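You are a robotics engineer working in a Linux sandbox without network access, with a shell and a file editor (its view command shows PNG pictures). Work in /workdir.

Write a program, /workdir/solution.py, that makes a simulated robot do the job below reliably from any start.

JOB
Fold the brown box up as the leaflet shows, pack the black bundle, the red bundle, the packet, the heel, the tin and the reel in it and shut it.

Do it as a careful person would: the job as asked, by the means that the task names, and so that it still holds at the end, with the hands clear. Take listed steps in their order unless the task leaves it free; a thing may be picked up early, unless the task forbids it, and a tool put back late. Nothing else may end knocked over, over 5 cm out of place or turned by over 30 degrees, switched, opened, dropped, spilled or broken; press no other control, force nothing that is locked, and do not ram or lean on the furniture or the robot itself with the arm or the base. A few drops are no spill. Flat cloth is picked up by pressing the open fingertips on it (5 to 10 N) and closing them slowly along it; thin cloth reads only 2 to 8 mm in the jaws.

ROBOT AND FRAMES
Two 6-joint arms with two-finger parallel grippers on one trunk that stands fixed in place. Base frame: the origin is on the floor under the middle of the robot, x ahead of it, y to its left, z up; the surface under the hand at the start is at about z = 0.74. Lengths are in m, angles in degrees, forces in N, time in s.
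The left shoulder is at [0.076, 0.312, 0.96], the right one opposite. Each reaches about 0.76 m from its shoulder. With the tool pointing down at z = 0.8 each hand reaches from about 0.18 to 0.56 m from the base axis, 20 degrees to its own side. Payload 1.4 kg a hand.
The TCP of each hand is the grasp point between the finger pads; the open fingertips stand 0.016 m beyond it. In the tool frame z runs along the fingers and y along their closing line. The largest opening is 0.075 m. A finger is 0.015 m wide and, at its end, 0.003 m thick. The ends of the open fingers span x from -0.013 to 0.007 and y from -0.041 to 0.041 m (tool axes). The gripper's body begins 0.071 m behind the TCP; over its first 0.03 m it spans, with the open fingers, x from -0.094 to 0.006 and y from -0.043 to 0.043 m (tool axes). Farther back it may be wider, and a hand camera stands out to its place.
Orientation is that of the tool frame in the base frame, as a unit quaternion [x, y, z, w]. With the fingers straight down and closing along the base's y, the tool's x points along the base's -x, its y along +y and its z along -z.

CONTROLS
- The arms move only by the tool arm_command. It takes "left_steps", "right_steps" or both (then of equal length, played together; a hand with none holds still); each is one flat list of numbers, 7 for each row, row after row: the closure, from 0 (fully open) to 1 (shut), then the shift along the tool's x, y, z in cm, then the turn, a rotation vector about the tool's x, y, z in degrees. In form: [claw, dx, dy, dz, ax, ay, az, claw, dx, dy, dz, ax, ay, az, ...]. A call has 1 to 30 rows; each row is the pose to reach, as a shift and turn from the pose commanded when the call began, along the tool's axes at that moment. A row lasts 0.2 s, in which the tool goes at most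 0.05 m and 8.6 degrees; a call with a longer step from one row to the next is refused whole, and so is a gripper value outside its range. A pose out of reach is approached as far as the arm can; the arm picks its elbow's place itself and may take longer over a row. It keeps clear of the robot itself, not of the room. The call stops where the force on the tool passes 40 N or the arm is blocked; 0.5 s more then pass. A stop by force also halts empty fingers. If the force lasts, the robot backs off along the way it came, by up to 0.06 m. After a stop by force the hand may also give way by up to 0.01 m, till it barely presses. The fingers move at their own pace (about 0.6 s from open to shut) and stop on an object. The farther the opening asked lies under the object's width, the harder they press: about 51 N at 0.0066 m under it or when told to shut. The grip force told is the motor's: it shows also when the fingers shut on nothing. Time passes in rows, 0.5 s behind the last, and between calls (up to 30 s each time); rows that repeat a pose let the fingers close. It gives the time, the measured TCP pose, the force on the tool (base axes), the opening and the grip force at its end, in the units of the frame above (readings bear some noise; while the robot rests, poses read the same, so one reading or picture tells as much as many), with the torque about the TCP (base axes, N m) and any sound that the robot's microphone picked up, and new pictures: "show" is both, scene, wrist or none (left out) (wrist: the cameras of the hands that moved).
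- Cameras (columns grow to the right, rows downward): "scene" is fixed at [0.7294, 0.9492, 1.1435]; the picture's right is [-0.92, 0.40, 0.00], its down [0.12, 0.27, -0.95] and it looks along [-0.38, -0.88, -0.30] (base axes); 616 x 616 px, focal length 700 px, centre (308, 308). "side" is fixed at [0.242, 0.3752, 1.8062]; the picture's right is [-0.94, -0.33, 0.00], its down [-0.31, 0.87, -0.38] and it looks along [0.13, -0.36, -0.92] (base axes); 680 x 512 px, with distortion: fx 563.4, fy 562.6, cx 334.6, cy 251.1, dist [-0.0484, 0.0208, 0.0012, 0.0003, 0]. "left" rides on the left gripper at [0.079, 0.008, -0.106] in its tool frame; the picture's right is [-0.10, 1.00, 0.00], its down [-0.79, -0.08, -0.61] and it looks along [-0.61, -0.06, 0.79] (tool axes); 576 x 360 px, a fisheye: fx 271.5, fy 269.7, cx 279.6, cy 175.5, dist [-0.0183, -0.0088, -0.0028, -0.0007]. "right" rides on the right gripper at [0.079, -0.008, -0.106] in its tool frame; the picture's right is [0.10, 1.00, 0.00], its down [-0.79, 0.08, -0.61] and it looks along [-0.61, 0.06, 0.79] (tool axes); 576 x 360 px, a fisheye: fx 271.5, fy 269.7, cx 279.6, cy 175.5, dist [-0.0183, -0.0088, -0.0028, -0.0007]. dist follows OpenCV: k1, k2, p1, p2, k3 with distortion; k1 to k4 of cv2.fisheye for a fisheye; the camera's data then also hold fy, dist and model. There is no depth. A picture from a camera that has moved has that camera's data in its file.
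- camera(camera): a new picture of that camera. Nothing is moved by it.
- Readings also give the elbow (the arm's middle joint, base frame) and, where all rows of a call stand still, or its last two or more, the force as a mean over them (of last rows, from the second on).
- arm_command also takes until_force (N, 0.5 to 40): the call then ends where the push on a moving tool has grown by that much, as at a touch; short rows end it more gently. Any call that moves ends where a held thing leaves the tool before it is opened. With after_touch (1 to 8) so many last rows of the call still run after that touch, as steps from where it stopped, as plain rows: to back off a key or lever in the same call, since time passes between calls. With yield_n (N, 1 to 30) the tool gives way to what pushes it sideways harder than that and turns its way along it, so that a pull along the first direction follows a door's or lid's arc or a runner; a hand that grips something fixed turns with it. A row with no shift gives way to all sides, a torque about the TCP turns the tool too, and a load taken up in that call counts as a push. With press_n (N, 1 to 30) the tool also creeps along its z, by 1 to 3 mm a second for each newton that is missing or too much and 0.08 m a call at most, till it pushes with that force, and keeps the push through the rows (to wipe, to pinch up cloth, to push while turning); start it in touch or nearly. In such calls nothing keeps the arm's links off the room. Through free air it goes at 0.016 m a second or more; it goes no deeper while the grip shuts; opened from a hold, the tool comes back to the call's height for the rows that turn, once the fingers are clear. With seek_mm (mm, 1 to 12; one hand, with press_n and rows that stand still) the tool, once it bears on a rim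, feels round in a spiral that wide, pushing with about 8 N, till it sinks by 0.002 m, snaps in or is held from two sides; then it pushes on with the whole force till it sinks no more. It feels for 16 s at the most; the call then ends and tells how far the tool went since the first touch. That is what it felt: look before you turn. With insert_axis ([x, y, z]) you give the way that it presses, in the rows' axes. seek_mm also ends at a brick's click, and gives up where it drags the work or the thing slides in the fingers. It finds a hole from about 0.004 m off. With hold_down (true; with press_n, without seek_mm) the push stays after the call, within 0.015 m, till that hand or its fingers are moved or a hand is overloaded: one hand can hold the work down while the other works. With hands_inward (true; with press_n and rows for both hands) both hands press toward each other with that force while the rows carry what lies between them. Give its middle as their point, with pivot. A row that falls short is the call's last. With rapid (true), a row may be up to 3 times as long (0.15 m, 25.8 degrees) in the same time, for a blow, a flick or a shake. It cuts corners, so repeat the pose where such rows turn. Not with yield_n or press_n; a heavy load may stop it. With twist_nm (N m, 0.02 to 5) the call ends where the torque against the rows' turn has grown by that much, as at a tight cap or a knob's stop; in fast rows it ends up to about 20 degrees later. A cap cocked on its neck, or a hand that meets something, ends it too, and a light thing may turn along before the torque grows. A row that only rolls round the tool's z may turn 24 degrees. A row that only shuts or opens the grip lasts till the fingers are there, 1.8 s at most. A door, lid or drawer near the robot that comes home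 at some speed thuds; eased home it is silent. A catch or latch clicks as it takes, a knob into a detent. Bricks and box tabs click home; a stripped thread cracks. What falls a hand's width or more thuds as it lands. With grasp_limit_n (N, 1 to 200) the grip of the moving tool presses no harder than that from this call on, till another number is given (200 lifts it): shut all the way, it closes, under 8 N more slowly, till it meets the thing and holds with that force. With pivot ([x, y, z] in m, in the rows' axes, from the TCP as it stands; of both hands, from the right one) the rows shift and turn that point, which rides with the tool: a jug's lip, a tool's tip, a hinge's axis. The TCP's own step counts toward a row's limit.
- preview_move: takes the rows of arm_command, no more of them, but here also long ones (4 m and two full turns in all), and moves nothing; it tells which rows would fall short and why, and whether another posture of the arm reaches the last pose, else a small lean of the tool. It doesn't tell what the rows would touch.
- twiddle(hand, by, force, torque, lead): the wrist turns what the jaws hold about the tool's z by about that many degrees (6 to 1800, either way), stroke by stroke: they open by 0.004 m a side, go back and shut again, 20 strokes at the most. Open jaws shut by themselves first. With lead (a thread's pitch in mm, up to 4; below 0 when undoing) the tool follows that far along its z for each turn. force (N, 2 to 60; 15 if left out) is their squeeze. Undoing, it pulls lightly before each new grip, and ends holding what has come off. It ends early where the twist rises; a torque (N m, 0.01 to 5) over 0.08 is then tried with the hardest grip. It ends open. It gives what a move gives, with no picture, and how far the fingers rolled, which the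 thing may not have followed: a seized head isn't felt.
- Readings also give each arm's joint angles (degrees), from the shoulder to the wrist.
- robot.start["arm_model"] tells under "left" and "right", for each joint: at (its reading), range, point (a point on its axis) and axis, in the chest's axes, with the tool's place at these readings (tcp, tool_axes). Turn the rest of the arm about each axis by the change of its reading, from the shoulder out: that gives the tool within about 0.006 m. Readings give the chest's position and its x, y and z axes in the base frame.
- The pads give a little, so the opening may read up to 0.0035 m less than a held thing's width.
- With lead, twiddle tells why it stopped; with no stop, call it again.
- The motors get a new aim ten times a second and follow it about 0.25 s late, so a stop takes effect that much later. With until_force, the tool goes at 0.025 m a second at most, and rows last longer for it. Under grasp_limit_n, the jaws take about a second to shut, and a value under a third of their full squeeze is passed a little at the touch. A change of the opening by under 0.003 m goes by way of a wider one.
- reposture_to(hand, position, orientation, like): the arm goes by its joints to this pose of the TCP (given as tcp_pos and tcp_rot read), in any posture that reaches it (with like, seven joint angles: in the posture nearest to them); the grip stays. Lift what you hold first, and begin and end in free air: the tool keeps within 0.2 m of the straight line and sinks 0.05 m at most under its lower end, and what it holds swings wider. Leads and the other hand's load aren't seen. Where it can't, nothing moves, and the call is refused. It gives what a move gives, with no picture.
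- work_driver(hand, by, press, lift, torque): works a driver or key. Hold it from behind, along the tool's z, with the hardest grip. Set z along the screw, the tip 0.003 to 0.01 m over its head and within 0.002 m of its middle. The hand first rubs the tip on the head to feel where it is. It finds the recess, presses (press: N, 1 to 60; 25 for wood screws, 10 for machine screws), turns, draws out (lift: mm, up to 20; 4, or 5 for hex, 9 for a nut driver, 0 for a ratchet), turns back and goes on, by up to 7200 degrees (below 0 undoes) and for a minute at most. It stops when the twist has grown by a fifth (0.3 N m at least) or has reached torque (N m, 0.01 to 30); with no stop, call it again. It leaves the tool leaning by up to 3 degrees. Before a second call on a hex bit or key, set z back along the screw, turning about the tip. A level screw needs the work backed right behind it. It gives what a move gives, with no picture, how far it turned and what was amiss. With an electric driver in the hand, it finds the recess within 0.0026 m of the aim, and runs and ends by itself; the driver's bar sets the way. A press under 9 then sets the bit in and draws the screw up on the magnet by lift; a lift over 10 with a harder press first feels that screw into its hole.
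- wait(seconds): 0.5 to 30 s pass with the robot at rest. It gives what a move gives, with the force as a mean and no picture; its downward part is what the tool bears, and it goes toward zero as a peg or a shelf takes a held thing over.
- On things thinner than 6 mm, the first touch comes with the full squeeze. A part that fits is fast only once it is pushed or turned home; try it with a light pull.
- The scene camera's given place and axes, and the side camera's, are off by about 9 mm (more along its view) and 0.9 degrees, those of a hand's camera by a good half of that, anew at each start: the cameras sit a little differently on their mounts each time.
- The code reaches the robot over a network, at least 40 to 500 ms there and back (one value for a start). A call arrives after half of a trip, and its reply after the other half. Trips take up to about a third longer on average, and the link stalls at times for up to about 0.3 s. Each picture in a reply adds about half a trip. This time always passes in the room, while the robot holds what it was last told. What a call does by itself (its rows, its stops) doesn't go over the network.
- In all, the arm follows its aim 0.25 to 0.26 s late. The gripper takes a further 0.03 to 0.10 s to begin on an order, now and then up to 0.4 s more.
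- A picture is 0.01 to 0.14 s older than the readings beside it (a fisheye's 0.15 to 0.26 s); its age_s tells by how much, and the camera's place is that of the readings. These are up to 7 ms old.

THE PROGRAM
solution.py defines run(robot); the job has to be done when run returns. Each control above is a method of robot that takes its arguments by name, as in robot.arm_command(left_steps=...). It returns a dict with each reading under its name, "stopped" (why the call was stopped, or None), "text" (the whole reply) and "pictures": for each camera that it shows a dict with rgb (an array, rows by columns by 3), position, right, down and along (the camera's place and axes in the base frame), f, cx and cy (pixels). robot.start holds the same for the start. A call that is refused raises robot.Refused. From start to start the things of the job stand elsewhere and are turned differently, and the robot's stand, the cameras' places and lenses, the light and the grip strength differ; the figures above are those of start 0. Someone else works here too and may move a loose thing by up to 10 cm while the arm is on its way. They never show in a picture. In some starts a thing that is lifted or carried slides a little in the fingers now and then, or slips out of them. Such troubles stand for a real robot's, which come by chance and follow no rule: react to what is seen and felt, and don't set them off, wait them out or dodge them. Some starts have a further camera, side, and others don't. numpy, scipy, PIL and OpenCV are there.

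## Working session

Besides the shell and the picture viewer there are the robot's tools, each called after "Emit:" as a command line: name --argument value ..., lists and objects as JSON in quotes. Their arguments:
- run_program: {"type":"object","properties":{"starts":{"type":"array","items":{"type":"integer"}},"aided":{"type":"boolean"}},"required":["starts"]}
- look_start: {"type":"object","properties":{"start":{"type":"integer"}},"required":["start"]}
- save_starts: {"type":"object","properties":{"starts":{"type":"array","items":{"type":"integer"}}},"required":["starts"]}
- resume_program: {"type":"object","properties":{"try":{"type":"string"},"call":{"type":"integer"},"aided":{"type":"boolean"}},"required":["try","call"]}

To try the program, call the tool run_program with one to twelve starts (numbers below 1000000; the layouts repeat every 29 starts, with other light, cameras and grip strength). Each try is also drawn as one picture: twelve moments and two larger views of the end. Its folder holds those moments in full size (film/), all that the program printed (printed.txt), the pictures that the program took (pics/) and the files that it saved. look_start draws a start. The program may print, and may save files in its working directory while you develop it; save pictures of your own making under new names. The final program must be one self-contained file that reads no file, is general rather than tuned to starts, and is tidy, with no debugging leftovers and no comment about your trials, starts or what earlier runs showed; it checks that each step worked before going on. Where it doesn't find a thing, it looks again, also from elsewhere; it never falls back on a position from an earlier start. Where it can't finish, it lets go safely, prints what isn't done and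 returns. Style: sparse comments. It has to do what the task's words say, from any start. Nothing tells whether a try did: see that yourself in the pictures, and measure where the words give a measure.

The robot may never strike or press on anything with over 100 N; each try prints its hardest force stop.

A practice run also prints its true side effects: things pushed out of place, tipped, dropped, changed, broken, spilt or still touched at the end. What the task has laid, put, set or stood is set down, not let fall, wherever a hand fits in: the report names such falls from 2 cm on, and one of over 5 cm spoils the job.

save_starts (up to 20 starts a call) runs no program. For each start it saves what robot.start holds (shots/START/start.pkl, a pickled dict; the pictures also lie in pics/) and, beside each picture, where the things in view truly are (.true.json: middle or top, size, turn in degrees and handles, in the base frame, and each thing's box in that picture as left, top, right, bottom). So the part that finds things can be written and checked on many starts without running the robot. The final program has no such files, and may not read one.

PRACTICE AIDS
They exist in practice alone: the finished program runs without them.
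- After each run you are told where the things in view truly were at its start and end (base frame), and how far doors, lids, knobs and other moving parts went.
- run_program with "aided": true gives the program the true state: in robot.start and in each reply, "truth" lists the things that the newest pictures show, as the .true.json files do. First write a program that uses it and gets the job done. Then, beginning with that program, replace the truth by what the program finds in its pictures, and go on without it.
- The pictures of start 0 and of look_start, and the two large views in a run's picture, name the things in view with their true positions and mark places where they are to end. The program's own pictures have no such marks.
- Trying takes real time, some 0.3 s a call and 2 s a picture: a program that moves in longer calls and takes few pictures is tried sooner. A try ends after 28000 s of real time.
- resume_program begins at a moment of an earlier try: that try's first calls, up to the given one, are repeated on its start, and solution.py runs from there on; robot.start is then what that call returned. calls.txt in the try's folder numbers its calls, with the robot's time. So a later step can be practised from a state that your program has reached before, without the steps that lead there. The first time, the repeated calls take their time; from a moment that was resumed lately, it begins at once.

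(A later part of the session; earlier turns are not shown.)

View /tmp/a.png

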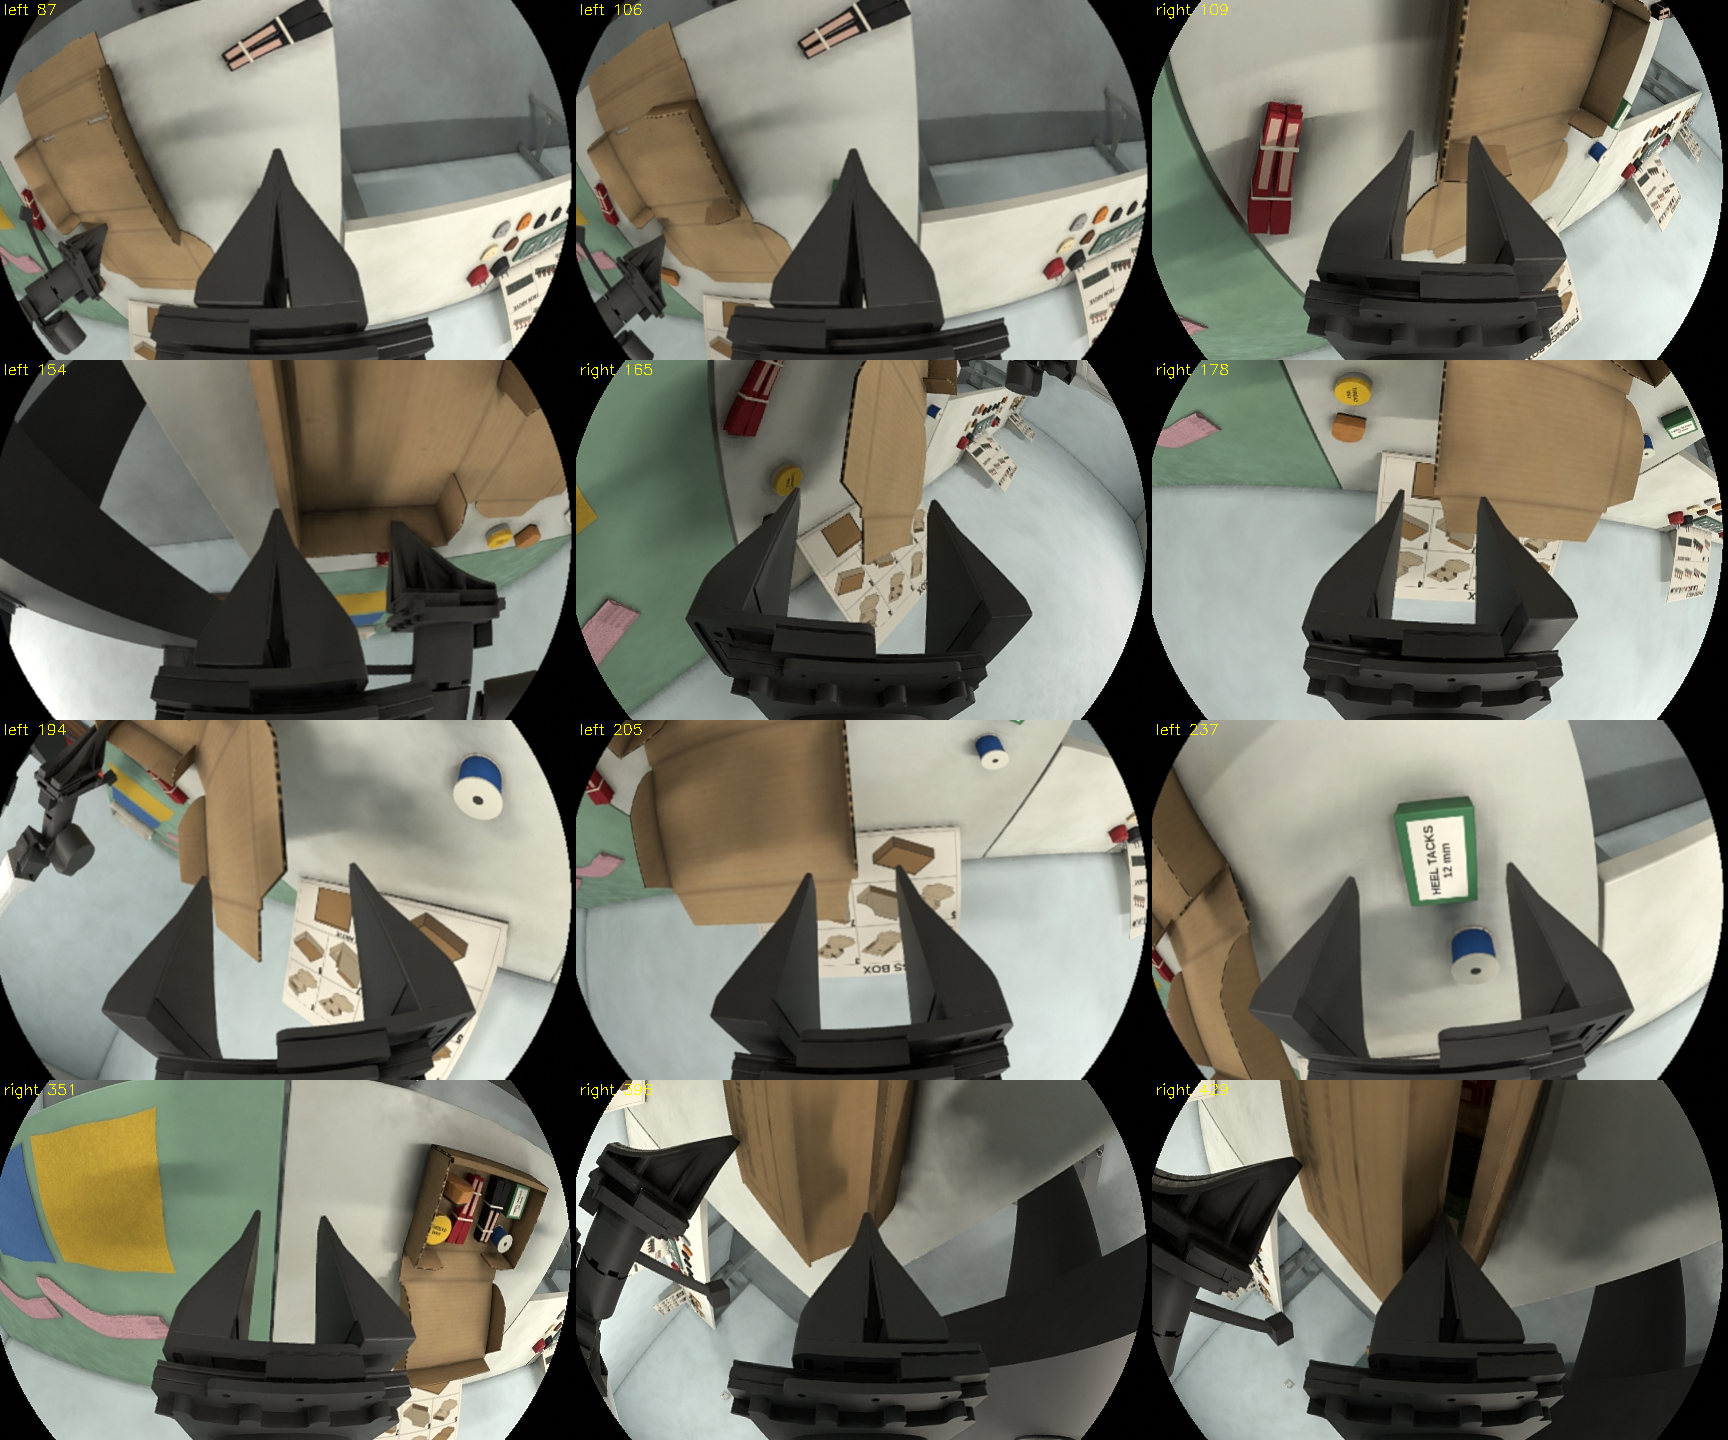

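```bash
cd /workdir; wc -l dev/*.py
```

```text
    63 dev/box.py
    26 dev/calib.py
    31 dev/cam.py
   236 dev/core.py
   101 dev/dbg.py
    39 dev/dry.py
     5 dev/e1.py
    89 dev/e2.py
    96 dev/e3.py
    64 dev/e4.py
   118 dev/e5.py
   118 dev/e5_ok.py
    43 dev/fit0.py
    52 dev/flat.py
    18 dev/geo.py
   453 dev/job.py
   439 dev/job_v63.py
    35 dev/kin.py
    55 dev/lib0.py
    16 dev/mkcal.py
    12 dev/mont.py
   173 dev/motion.py
    75 dev/off.py
     9 dev/t_lid.py
  2366 total
```

```bash
cd /workdir; cat dev/core.py dev/motion.py
```

```text
import numpy as np
import cv2
from scipy.spatial.transform import Rotation as Rot
from scipy.optimize import least_squares

X, Y, Z = np.eye(3)
DOWN = np.diag([-1.0, 1.0, -1.0])
HANDS = ("left", "right")
JOINTS = [0, 1, 3, 4, 5, 6]
TIP = np.array([3.0, 0.0, 14.5])                        # shut fingertips in the tool frame


# ---- geometry (lengths in mm, angles in degrees)

def unit(v):
    v = np.asarray(v, float)
    return v / np.linalg.norm(v, axis=-1, keepdims=True)


def rot(axis, deg):
    return cv2.Rodrigues(unit(axis) * np.radians(deg))[0]


def rotvec(R):
    return np.degrees(Rot.from_matrix(R).as_rotvec())


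def pose(p=(0, 0, 0), R=np.eye(3)):
    T = np.eye(4)
    T[:3, :3], T[:3, 3] = R, p
    return T


def nudge(x):
    return pose(x[:3], cv2.Rodrigues(np.radians(x[3:6]))[0])


def inv(T):
    return pose(-T[:3, :3].T @ T[:3, 3], T[:3, :3].T)


def apply(T, P):
    return np.asarray(P, float) @ T[:3, :3].T + T[:3, 3]


def blend(A, B, t):
    turn = rotvec(A[:3, :3].T @ B[:3, :3])
    return pose(A[:3, 3] * (1 - t) + B[:3, 3] * t, A[:3, :3] @ cv2.Rodrigues(np.radians(turn * t))[0])


def apart(A, B):
    return np.linalg.norm(A[:3, 3] - B[:3, 3]), np.linalg.norm(rotvec(A[:3, :3].T @ B[:3, :3]))


def wrap(a):
    return (a + 180) % 360 - 180


# ---- cameras

class Picture:
    def __init__(self, data):
        self.rgb = data["rgb"]
        self.f = np.array([data["f"], data.get("fy", data["f"])])
        self.c = np.array([data["cx"], data["cy"]])
        self.k = np.zeros(5) if data.get("dist") is None else np.asarray(data["dist"], float)
        self.fisheye = data.get("model") == "fisheye"
        axes = np.array([data["right"], data["down"], data["along"]]).T
        self.T = pose(np.asarray(data["position"]) * 1000, Rot.from_matrix(axes).as_matrix())

    def project(self, P, T=None):
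        v = apply(inv(self.T if T is None else T), P)
        xy, z, k = v[..., :2], v[..., 2:], self.k
        if self.fisheye:
            r = np.linalg.norm(xy, axis=-1, keepdims=True) + 1e-9
            t = np.minimum(np.arctan2(r, z), 1.45)
            s = t * t
            return xy / r * t * (1 + s * (k[0] + s * (k[1] + s * (k[2] + s * k[3])))) * self.f + self.c
        return self.distort(np.clip(xy / np.maximum(z, 1.0), -1.5, 1.5)) * self.f + self.c

    def distort(self, xy):
        k, x, y = self.k, xy[..., 0], xy[..., 1]
        s = x * x + y * y
        g = 1 + s * (k[0] + s * (k[1] + s * k[4]))
        return np.stack([x * g + 2 * k[2] * x * y + k[3] * (s + 2 * x * x),
                         y * g + 2 * k[3] * x * y + k[2] * (s + 2 * y * y)], -1)

    def rays(self, px, T=None):
        seen, k = (np.asarray(px, float) - self.c) / self.f, self.k
        if self.fisheye:
            d = np.linalg.norm(seen, axis=-1, keepdims=True) + 1e-9
            t = d
            for _ in range(8):
                s = np.minimum(t, 1.45) ** 2
                t = d / (1 + s * (k[0] + s * (k[1] + s * (k[2] + s * k[3]))))
            v = np.concatenate([seen / d * np.sin(t), np.cos(t)], -1)
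        else:
            xy = seen
            for _ in range(8):
                xy = xy + seen - self.distort(xy)
            v = unit(np.concatenate([xy, np.ones_like(xy[..., :1])], -1))
        return v @ (self.T if T is None else T)[:3, :3].T

    def inside(self, px, rim=4):
        h, w = self.rgb.shape[:2]
        ok = (px[..., 0] > rim) & (px[..., 0] < w - 1 - rim) & (px[..., 1] > rim) & (px[..., 1] < h - 1 - rim)
        if self.fisheye:
            ok &= np.linalg.norm((px - self.c) / self.f, axis=-1) < 1.0
        return ok


def sample(image, px):
    px = px.astype(np.float32)
    return cv2.remap(image, px[..., 0], px[..., 1], cv2.INTER_LINEAR, borderMode=cv2.BORDER_REPLICATE)


def peak(score):
    """Sub-sample place and height of the maximum of each row."""
    rows = np.arange(len(score))
    k = np.clip(score.argmax(1), 1, score.shape[1] - 2)
    a, b, c = score[rows, k - 1], score[rows, k], score[rows, k + 1]
    return k + np.clip(0.5 * (a - c) / np.minimum(a - 2 * b + c, -1e-6), -1, 1), b


def robust_step(residual, x, sigma, scale):
    """One Gauss-Newton step on Cauchy-weighted residuals with a zero-mean prior on x."""
    r = residual(x)
    J = np.array([(residual(x + e * 1e-3) - r) / 1e-3 for e in np.eye(len(x))]).T
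    w = 1 / (scale ** 2 + r ** 2)
    H = J.T @ (J * w[:, None]) + np.diag(1 / sigma ** 2)
    return x - np.linalg.solve(H, J.T @ (w * r) + x / sigma ** 2), H


FINGER_OUTER = [(7, 40.6, 12), (7, 42.8, 0), (7, 44.9, -12), (7, 48.0, -20), (7, 60.6, -50)]
FINGER_INNER = [(5.5, 37.5, 14), (-3.1, 37.5, 14.1), (-8, 37.5, 9.5), (-17.4, 37.5, -1.6), (-30.5, 37.5, -22.5)]


def fit_mount(pictures, mount):
    """Where the hand camera sits on the tool, from the outline of the open fingers."""
    P, D, side = [], [], []
    for line, out in ((FINGER_OUTER, 1), (FINGER_INNER, -1)):
        for a, b in zip(np.array(line[:-1], float), np.array(line[1:], float)):
            for t in np.arange(0, 1, 1.5 / np.linalg.norm(b - a)):
                for s in (1, -1):
                    P.append((a + t * (b - a)) * [1, s, 1]), D.append(unit(b - a) * [1, s, 1]), side.append(s * out)
    P, D, side = np.array(P), np.array(D), np.array(side)
    pic = pictures[0]
    grey = np.mean([p.rgb.max(-1) for p in pictures], 0).astype(np.float32)
    tips = np.log(cv2.GaussianBlur(grey, (0, 0), 0.6) + 20)
    x, sigma = np.zeros(6), np.array([5, 5, 5, 0.4, 0.4, 0.4])
    for reach in (30, 16, 8, 4, 3):
        px = pic.project(P, mount @ nudge(x))
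        along = unit(pic.project(P + 0.1 * D, mount @ nudge(x)) - px)
        normal = np.c_[along[:, 1], -along[:, 0]] * side[:, None]
        steps = np.arange(-reach - 1, reach + 1.1, 0.5)
        line = sample(tips if reach > 4 else grey, px[:, None] + normal[:, None] * steps[:, None])
        k, _ = peak(line[:, 4:] - line[:, :-4])
        found = px + normal * (k / 2 - reach)[:, None]
        for _ in range(5):
            x, _ = robust_step(lambda v: ((pic.project(P, mount @ nudge(v)) - found) * normal).sum(1), x, sigma,
                               max(0.7, reach / 5))
    miss = ((pic.project(P, mount @ nudge(x)) - found) * normal).sum(1)
    return mount @ nudge(x), np.median(np.abs(miss))


# ---- arms

class Arm:
    """Kinematics of one arm, and a fitted model of how the real tool differs from its readings."""
    SIGMA = np.r_[[2.5] * 6, [3.0] * 3, [0.7] * 3, [2.0] * 3, [0.6] * 6, [0.25] * 6]
    PLAY = np.array([-0.15, 0.0, 0.1, -0.4, -0.55, -0.85])

    def __init__(self, model, chest):
        self.at = np.array(model["at"])[JOINTS]
        self.low, self.high = np.array(model["range"])[JOINTS].T
        self.low[2] = 18
        self.points = (np.array(model["point"])[JOINTS] + chest) * 1000
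        self.axes = unit(np.array(model["axis"])[JOINTS])
        self.home = pose((np.array(model["tcp"]) + chest) * 1000,
                         Rot.from_matrix(np.array(model["tool_axes"]).T).as_matrix())
        self.K = np.array([np.cross(np.eye(3), a) for a in self.axes])
        self.set_error(np.zeros(len(self.SIGMA)))

    def set_error(self, e):
        self.error = e
        foot = pose(self.points[0])
        self.foot = foot @ nudge(e[6:12]) @ inv(foot)
        self.end = pose(e[12:15])

    def chain(self, q):
        a = np.radians(q - self.at)[:, None, None]
        turns = np.eye(3) + np.sin(a) * self.K + (1 - np.cos(a)) * (self.K @ self.K)
        R, p, points, axes = np.eye(3), np.zeros(3), np.empty((6, 3)), np.empty((6, 3))
        for i in range(6):
            points[i], axes[i] = R @ self.points[i] + p, R @ self.axes[i]
            R = R @ turns[i]
            p = points[i] - R @ self.points[i]
        return pose(p, R) @ self.home, points, axes

    def fk(self, q):
        return self.chain(q)[0]

    def jacobian(self, q):
        T, points, axes = self.chain(q)
        return T, np.vstack([np.cross(axes, T[:3, 3] - points).T, axes.T])

    def ik(self, T, q=None):
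        """Joint angles for a pose, and how many degrees they keep from the joints' ends."""
        if q is None:
            d = T[:3, 3] - self.points[0]
            q = np.array([np.degrees(np.arctan2(d[1], d[0])) * self.axes[0][2], 40, 80, 40, 90, 0])
        for _ in range(25):
            M, J = self.jacobian(q)
            miss = np.r_[T[:3, 3] - M[:3, 3], cv2.Rodrigues(T[:3, :3] @ M[:3, :3].T)[0].ravel() * 200]
            if np.abs(miss).max() < 0.02:
                q = np.r_[q[:5], wrap(q[5])]
                return q, min((q - self.low).min(), (self.high - q).min())
            J[3:] *= 200
            step = np.degrees(np.linalg.solve(J.T @ J + 10 * np.eye(6), J.T @ miss))
            q = q + step * min(1, 25 / np.abs(step).max())
            q[2] = max(q[2], 2)
        return q, -99.0

    def slip(self, q, way):
        e = self.error
        return e[:6] + e[15:21] * (q - [40, 40, 80, 50, 90, 0]) / 50 + (self.PLAY + e[21:27]) * way

    def real(self, q, way):
        return self.foot @ self.fk(q + self.slip(q, way)) @ self.end

    def solve(self, T, q=None, way=0.0):
        """Motor angles that bring the real tool to T."""
        joints, room = self.ik(inv(self.foot) @ T @ inv(self.end), q)
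        q = joints - self.slip(joints, way)
        q = joints - self.slip(q, way)
        return q, room if room == -99 else min((q - self.low).min(), (self.high - q).min())


STICK = np.array([0.15, 1.2, 0.8, 0.82, 0.85, 0.9])       # joint friction as an angle, degrees
SAG = np.array([0.0, 0.3, 0.2, 0.0, 0.0, 0.0])
GAIN = np.array([80, 80, 80, 10, 10, 10]) * np.pi / 180   # joint stiffness, N m per degree


class Failed(Exception):
    pass


class Stopped(Failed):
    pass


def tool(tip, z, x, at=TIP):
    """The tool pose that has its point `at` on `tip`, its fingers along z and its flat side toward x."""
    z = unit(z)
    y = unit(np.cross(z, x))
    R = np.array([np.cross(y, z), y, z]).T
    return pose(np.asarray(tip, float) - R @ at, R)


class Step:
    """A waypoint: real tool pose, closure, force to lean with, and the most mm per row on the way there."""

    def __init__(self, T=None, gap=None, push=(0, 0, 0), pace=30.0, rows=1, swing=False):
        self.T, self.gap, self.push = T, gap, np.asarray(push, float)
        self.pace, self.rows, self.swing = pace, rows, swing


class Hand:
    def __init__(self, name, start):
        self.name = name
        self.arm = Arm(start["arm_model"][name], np.array(start["chest position"]))
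        self.read(start)
        self.settle()
        self.way = np.zeros(6)
        self.claw = float(np.clip(1 - self.gap / 75, 0, 1))
        self.mount = inv(self.told) @ Picture(start["pictures"][name]).T

    def read(self, reply):
        n = self.name
        self.told = pose(np.array(reply[n + "_tcp_pos"]) * 1000, Rot.from_quat(reply[n + "_tcp_rot"]).as_matrix())
        self.q = np.array(reply[n + "_joint angles"])[JOINTS]
        self.force = np.array(reply[n + "_force"])
        self.gap = reply[n + "_finger_gap"] * 1000

    def settle(self):
        """Takes the measured pose as the commanded one, as the robot does after a stop."""
        self.sent, self.aim, self.at = self.told, self.q, self.q
        self.lead, self.push = np.zeros(6), np.zeros(3)

    @property
    def T(self):
        return self.arm.real(self.q, self.way)

    @property
    def goal(self):
        return self.arm.real(self.aim, self.way)

    @property
    def tip(self):
        return apply(self.T, TIP)

    def give(self, direction):
        """How many mm the tip yields for each newton along this direction."""
        lever = self.arm.jacobian(self.q)[1][:3].T @ direction
        return lever @ (np.radians(lever / 1000 / GAIN))

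    def flex(self, q):
        return self.arm.jacobian(q)[1][:3].T @ self.push / 1000 / GAIN

    def rows(self, step):
        """Commands for one waypoint, led by the joints' friction and by the force asked."""
        if step.T is None and step.push.any() and not self.moved:
            self.aim = self.q
        self.moved = True
        A, push = self.goal, self.push
        B = A if step.T is None else step.T
        claw = self.claw if step.gap is None else 1 - step.gap / 75
        far, turn = apart(A, B)
        count = max(step.rows, int(np.ceil(max(far / step.pace, turn / min(7.0, step.pace)))))
        out, first = [], self.aim
        if step.swing:
            last, room = self.arm.solve(B, None, self.way)
            count = max(count, int(np.abs(last - first).max() / 8) + 1)
        for t in np.arange(1, count + 1) / count:
            if step.swing:
                q = first + t * (last - first)
            else:
                q, room = self.arm.solve(blend(A, B, t), self.aim, self.way)
            if room < 0:
                raise Failed(f"the {self.name} arm cannot reach {B[:3, 3].round()} {q.round()} {room}")
            way = np.clip(self.way + (q - self.aim) / 0.7, -1, 1)
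            q = q - (self.arm.slip(q, way) - self.arm.slip(q, self.way))
            self.aim, self.way = q, way
            self.push = push + t * (step.push - push)
            q = q + self.flex(q)
            moving = np.abs(q - self.at) > 0.15
            self.lead = np.where(moving, np.sign(q - self.at), self.lead)
            self.at = np.where(moving, q, self.at)
            command = q + STICK * self.lead - SAG
            out.append((self.arm.fk(np.clip(command, self.arm.low - [0, 0, 4, 0, 0, 0] + 0.5, self.arm.high - 0.5)), claw))
        self.claw = claw
        return out


class Rig:
    def __init__(self, robot):
        self.robot = robot
        self.hands = {n: Hand(n, robot.start) for n in HANDS}
        self.reply = robot.start
        self.calls = self.clicks = 0

    def call(self, control, **args):
        reply = getattr(self.robot, control)(**args)
        self.calls += 1
        self.clicks += sum(line.count("click") for line in reply.get("text", "").split("\n") if "heard" in line)
        if "left_tcp_pos" in reply:
            self.reply = reply
            for hand in self.hands.values():
                hand.read(reply)
        return reply

    def picture(self, camera):
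        return Picture(self.call("camera", camera=camera)["pictures"][camera])

    def move(self, squeeze=None, **plans):
        """Plays lists of Steps, one list for each hand named, in step with each other."""
        tracks = {n: [] for n in plans}
        for H in map(self.hands.get, plans):
            H.at, H.moved = H.q + H.flex(H.q), False
        for i in range(max(len(p) for p in plans.values())):
            for n, plan in plans.items():
                if i < len(plan):
                    tracks[n] += self.hands[n].rows(plan[i])
            longest = max(len(t) for t in tracks.values())
            for t in tracks.values():
                t += t[-1:] * (longest - len(t))
        last, rows = {n: self.hands[n].sent for n in plans}, []
        for i in range(longest):
            gaps = [apart(last[n], tracks[n][i][0]) for n in plans]
            parts = max(1, int(np.ceil(max(max(far / 48, turn / 8.3) for far, turn in gaps))))
            rows += [{n: (blend(last[n], tracks[n][i][0], (k + 1) / parts), tracks[n][i][1]) for n in plans}
                     for k in range(parts)]
            last = {n: tracks[n][i][0] for n in plans}
        for i in range(0, len(rows), 30):
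            self.send(rows[i:i + 30], squeeze)
        for _ in range(3):
            before = [self.hands[n].q for n in plans]
            if not any(np.abs(H.q - H.aim).max() > 4 and not H.push.any() for H in map(self.hands.get, plans)):
                break
            self.send(rows[-1:] * 2)
            if max(np.abs(self.hands[n].q - q).max() for n, q in zip(plans, before)) < 1:
                break

    def send(self, rows, squeeze=None):
        args = {} if squeeze is None else {"grasp_limit_n": squeeze}
        for n in rows[0]:
            back = inv(self.hands[n].sent)
            args[n + "_steps"] = [float(v) for row in rows for D in [back @ row[n][0]]
                                  for v in (row[n][1], *D[:3, 3] / 10, *rotvec(D[:3, :3]))]
            self.hands[n].sent = rows[-1][n][0]
        reply = self.call("arm_command", **args)
        short = [line for line in reply["text"].split("\n") if "out of reach" in line]
        if reply["stopped"] or short:
            idle = {n: [Step(push=H.push, rows=2)] for n, H in self.hands.items() if n not in rows[0] and H.push.any()}
            for n in HANDS if reply["stopped"] else rows[0]:
                self.hands[n].settle()
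            if idle and reply["stopped"]:
                self.move(**idle)
            raise Stopped(str(reply["stopped"] or short))
```

```bash
cd /workdir; cat dev/flat.py dev/box.py dev/calib.py
```

```text
# ---- the flat blank (box frame: x toward the lid, y to the left, origin under the middle of the bottom)

HALF = [(-181.4, 0), (-181.4, 43), (-184.3, 45), (-184.3, 75), (-181.4, 77), (-181.4, 100.4), (-134.8, 103),
        (-128.2, 103), (-128.2, 106), (-134.7, 109), (-134.7, 144), (-114, 153.7), (-76, 153.7), (-76, 155.7),
        (76, 155.7), (76, 153.8), (112, 153.8), (131.9, 144), (131.9, 109), (133.5, 102), (142, 117), (158, 131.4),
        (181, 143.5), (255.5, 143.5), (270, 102), (277, 102), (277, 97.8), (318.7, 85.3), (318.7, 0)]
BLANK = np.array(HALF + [(x, -y) for x, y in HALF[-2:0:-1]], float)


def rim_points(outline, gap=5):
    points, normals = [], []
    for a, b in zip(outline, np.roll(outline, -1, 0)):
        length = np.linalg.norm(b - a)
        if length > 11:
            t = (b - a) / length
            for s in np.linspace(3, length - 3, max(2, int(length / gap))):
                points.append([*(a + t * s), 0]), normals.append([-t[1], t[0], 0])
    return np.array(points), np.array(normals)


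RIM, RIM_OUT = rim_points(BLANK)


def fit_flat(pic, camera, reaches=(30, 22, 14, 8, 5, 4, 4)):
    """The camera's pose in the box frame from the outline of the flat blank; also the matches and their miss."""
    image = pic.rgb.astype(np.float32)
    brown, light = cv2.GaussianBlur(image[..., 0] - image[..., 2], (0, 0), 0.7), image.mean(-1)
    x, sigma = np.zeros(6), np.array([30, 30, 30, 6, 6, 6.0])
    for reach in reaches:
        T = camera @ nudge(x)
        P = RIM + np.outer(np.where(((T[:3, 3] - RIM) * RIM_OUT).sum(1) > 0, 0.3, 3.0), Z)
        px = pic.project(P, T)
        along = unit(pic.project(P + np.cross(Z, RIM_OUT), T) - px + 1e-9)
        out = np.c_[-along[:, 1], along[:, 0]]
        out *= np.sign(((pic.project(P + RIM_OUT, T) - px) * out).sum(1))[:, None]
        steps = np.arange(-reach - 4, reach + 4.1, 0.5)
        line = px[:, None] + out[:, None] * steps[:, None]
        b, l = sample(brown, line), sample(light, line)
        k, drop = peak((b[:, :-4] - b[:, 4:])[:, 6:-6])
        i, j = np.arange(len(k)), np.rint(k).astype(int) + 8
        ok = (drop > 12) & (l[i, j + 7] > 0.9 * l[i, j - 7]) & (b[i, j - 7] > 0.2 * l[i, j - 7]) & pic.inside(px)
        ok &= np.abs(k / 2 - reach) < reach - 0.3
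        if ok.sum() < 20:
            return camera, 0, 9.0
        found, normal, P = (px + out * (k / 2 - reach)[:, None])[ok], out[ok], P[ok]
        for _ in range(3):
            x, _ = robust_step(lambda v: ((pic.project(P, camera @ nudge(v)) - found) * normal).sum(1), x, sigma,
                               max(0.6, reach / 4))
    miss = np.abs(((pic.project(P, camera @ nudge(x)) - found) * normal).sum(1))
    return camera @ nudge(x), int((miss < 1).sum()), np.median(miss)


# ---- the box as hinged panels: parent, a point of the crease, its axis, outline on the blank

def mirrored(half):
    return half + [(x, -y) for x, y in half[::-1]]


PANELS = {
    "bottom": (None, None, None, mirrored([(-79, 106.5), (79, 106.5)])),
    "front": ("bottom", (-79, 0), Y, mirrored([(-128.2, 107), (-79, 107)])),
    "top": ("front", (-128.2, 0), Y, mirrored([(-134.8, 103), (-128.2, 103)])),
    "inner": ("top", (-134.8, 0), Y, mirrored([(-181.4, 100.4), (-134.8, 103)])),
    "back": ("bottom", (79, 0), -Y, mirrored([(79, 106.5), (128.3, 106.5)])),
    "lid": ("back", (128.3, 0), -Y, mirrored([(128.3, 102.1), (277, 102.1)])),
    "flap": ("lid", (277, 0), -Y, mirrored([(277, 97.8), (318.7, 85.3)])),
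}
for _name, _s in (("left", 1), ("right", -1)):
    for _part, _parent, _at, _axis, _outline in (
            ("side", "bottom", (0, 106.5), _s * X, [(-76, 106.5), (-76, 155.7), (76, 155.7), (76, 106.5)]),
            ("front ear", _name + " side", (-75.7, 0), Y,
             [(-134.7, 109.3), (-134.7, 144), (-114, 153.7), (-76, 153.7), (-76, 109.3)]),
            ("back ear", _name + " side", (75.7, 0), -Y,
             [(76, 109.7), (76, 153.8), (112, 153.8), (131.9, 144), (131.9, 109.7)]),
            ("wing", "lid", (0, 102.1), _s * X,
             [(134, 102.1), (142, 117), (158, 131.4), (181, 143.5), (255.5, 143.5), (270, 102.1)])):
        PANELS[f"{_name} {_part}"] = (_parent, (_at[0], _s * _at[1]), _axis, [(x, _s * y) for x, y in _outline][::_s])
MID = 1.5                                               # half the card's thickness


def about(point, axis, deg):
    R = rot(axis, deg)
    return pose(point - R @ point, R)


def frames(angles):
    """For each panel, the motion from its place on the flat blank to its place at these fold angles."""
    out = {"bottom": np.eye(4)}
    for name, (parent, at, axis, _) in PANELS.items():
        if parent:
            out[name] = out[parent] @ about(np.array([*at, MID]), axis, angles.get(name, 0.0))
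    return out


def within(outline, P):
    """Which points lie over a convex outline."""
    O = np.array(outline, float)
    E = np.roll(O, -1, 0) - O
    turn = E[:, 0] * (P[:, None, 1] - O[:, 1]) - E[:, 1] * (P[:, None, 0] - O[:, 0])
    return (turn >= 0).all(1) | (turn <= 0).all(1)


def finger_points():
    """The skin of the shut fingers in the tool frame."""
    out = []
    for z in np.arange(15.0, -60, -1.5):
        flare = np.interp(-z, [-15, -9.5, 2, 22, 43, 55, 60], [-3, -8, -17, -30, -50, -75, -94])
        half = np.interp(-z, [-15, -12, 0, 12, 20, 50, 70], [2.7, 3.1, 5.3, 7.4, 10.5, 23, 25])
        out += [(x, s * half * np.interp(x, [-94, 7], [0.5, 1]), z) for x in np.linspace(7, flare, 8) for s in (1, -1)]
    return np.array(out)


FINGERS = finger_points()


def calibrate(hands, seen, box):
    """Fits the arms' errors and the blank's place to camera poses measured against the blank."""
    n = len(Arm.SIGMA)
    names = list(hands)

    def place(x):
        return box @ pose([x[-3], x[-2], 0], rot(Z, x[-1]))

    def residual(x):
        for i, name in enumerate(names):
            hands[name].arm.set_error(x[i * n:(i + 1) * n])
        B, out = place(x), []
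        for name, q, way, camera in seen:
            hand = hands[name]
            D = inv(B @ camera @ inv(hand.mount)) @ hand.arm.real(q, way)
            out.append(np.r_[apply(D, TIP) - TIP, np.degrees(cv2.Rodrigues(D[:3, :3])[0].ravel()) * 3] / 1.3)
        return np.concatenate(out)

    x = np.zeros(n * len(names) + 3)
    sigma = np.r_[np.tile(Arm.SIGMA, len(names)), 30, 30, 5]
    for scale in (10, 3, 1.5, 1.5):
        x, _ = robust_step(residual, x, sigma, scale)
    miss = residual(x).reshape(-1, 6) * 1.3
    return place(x), miss
```

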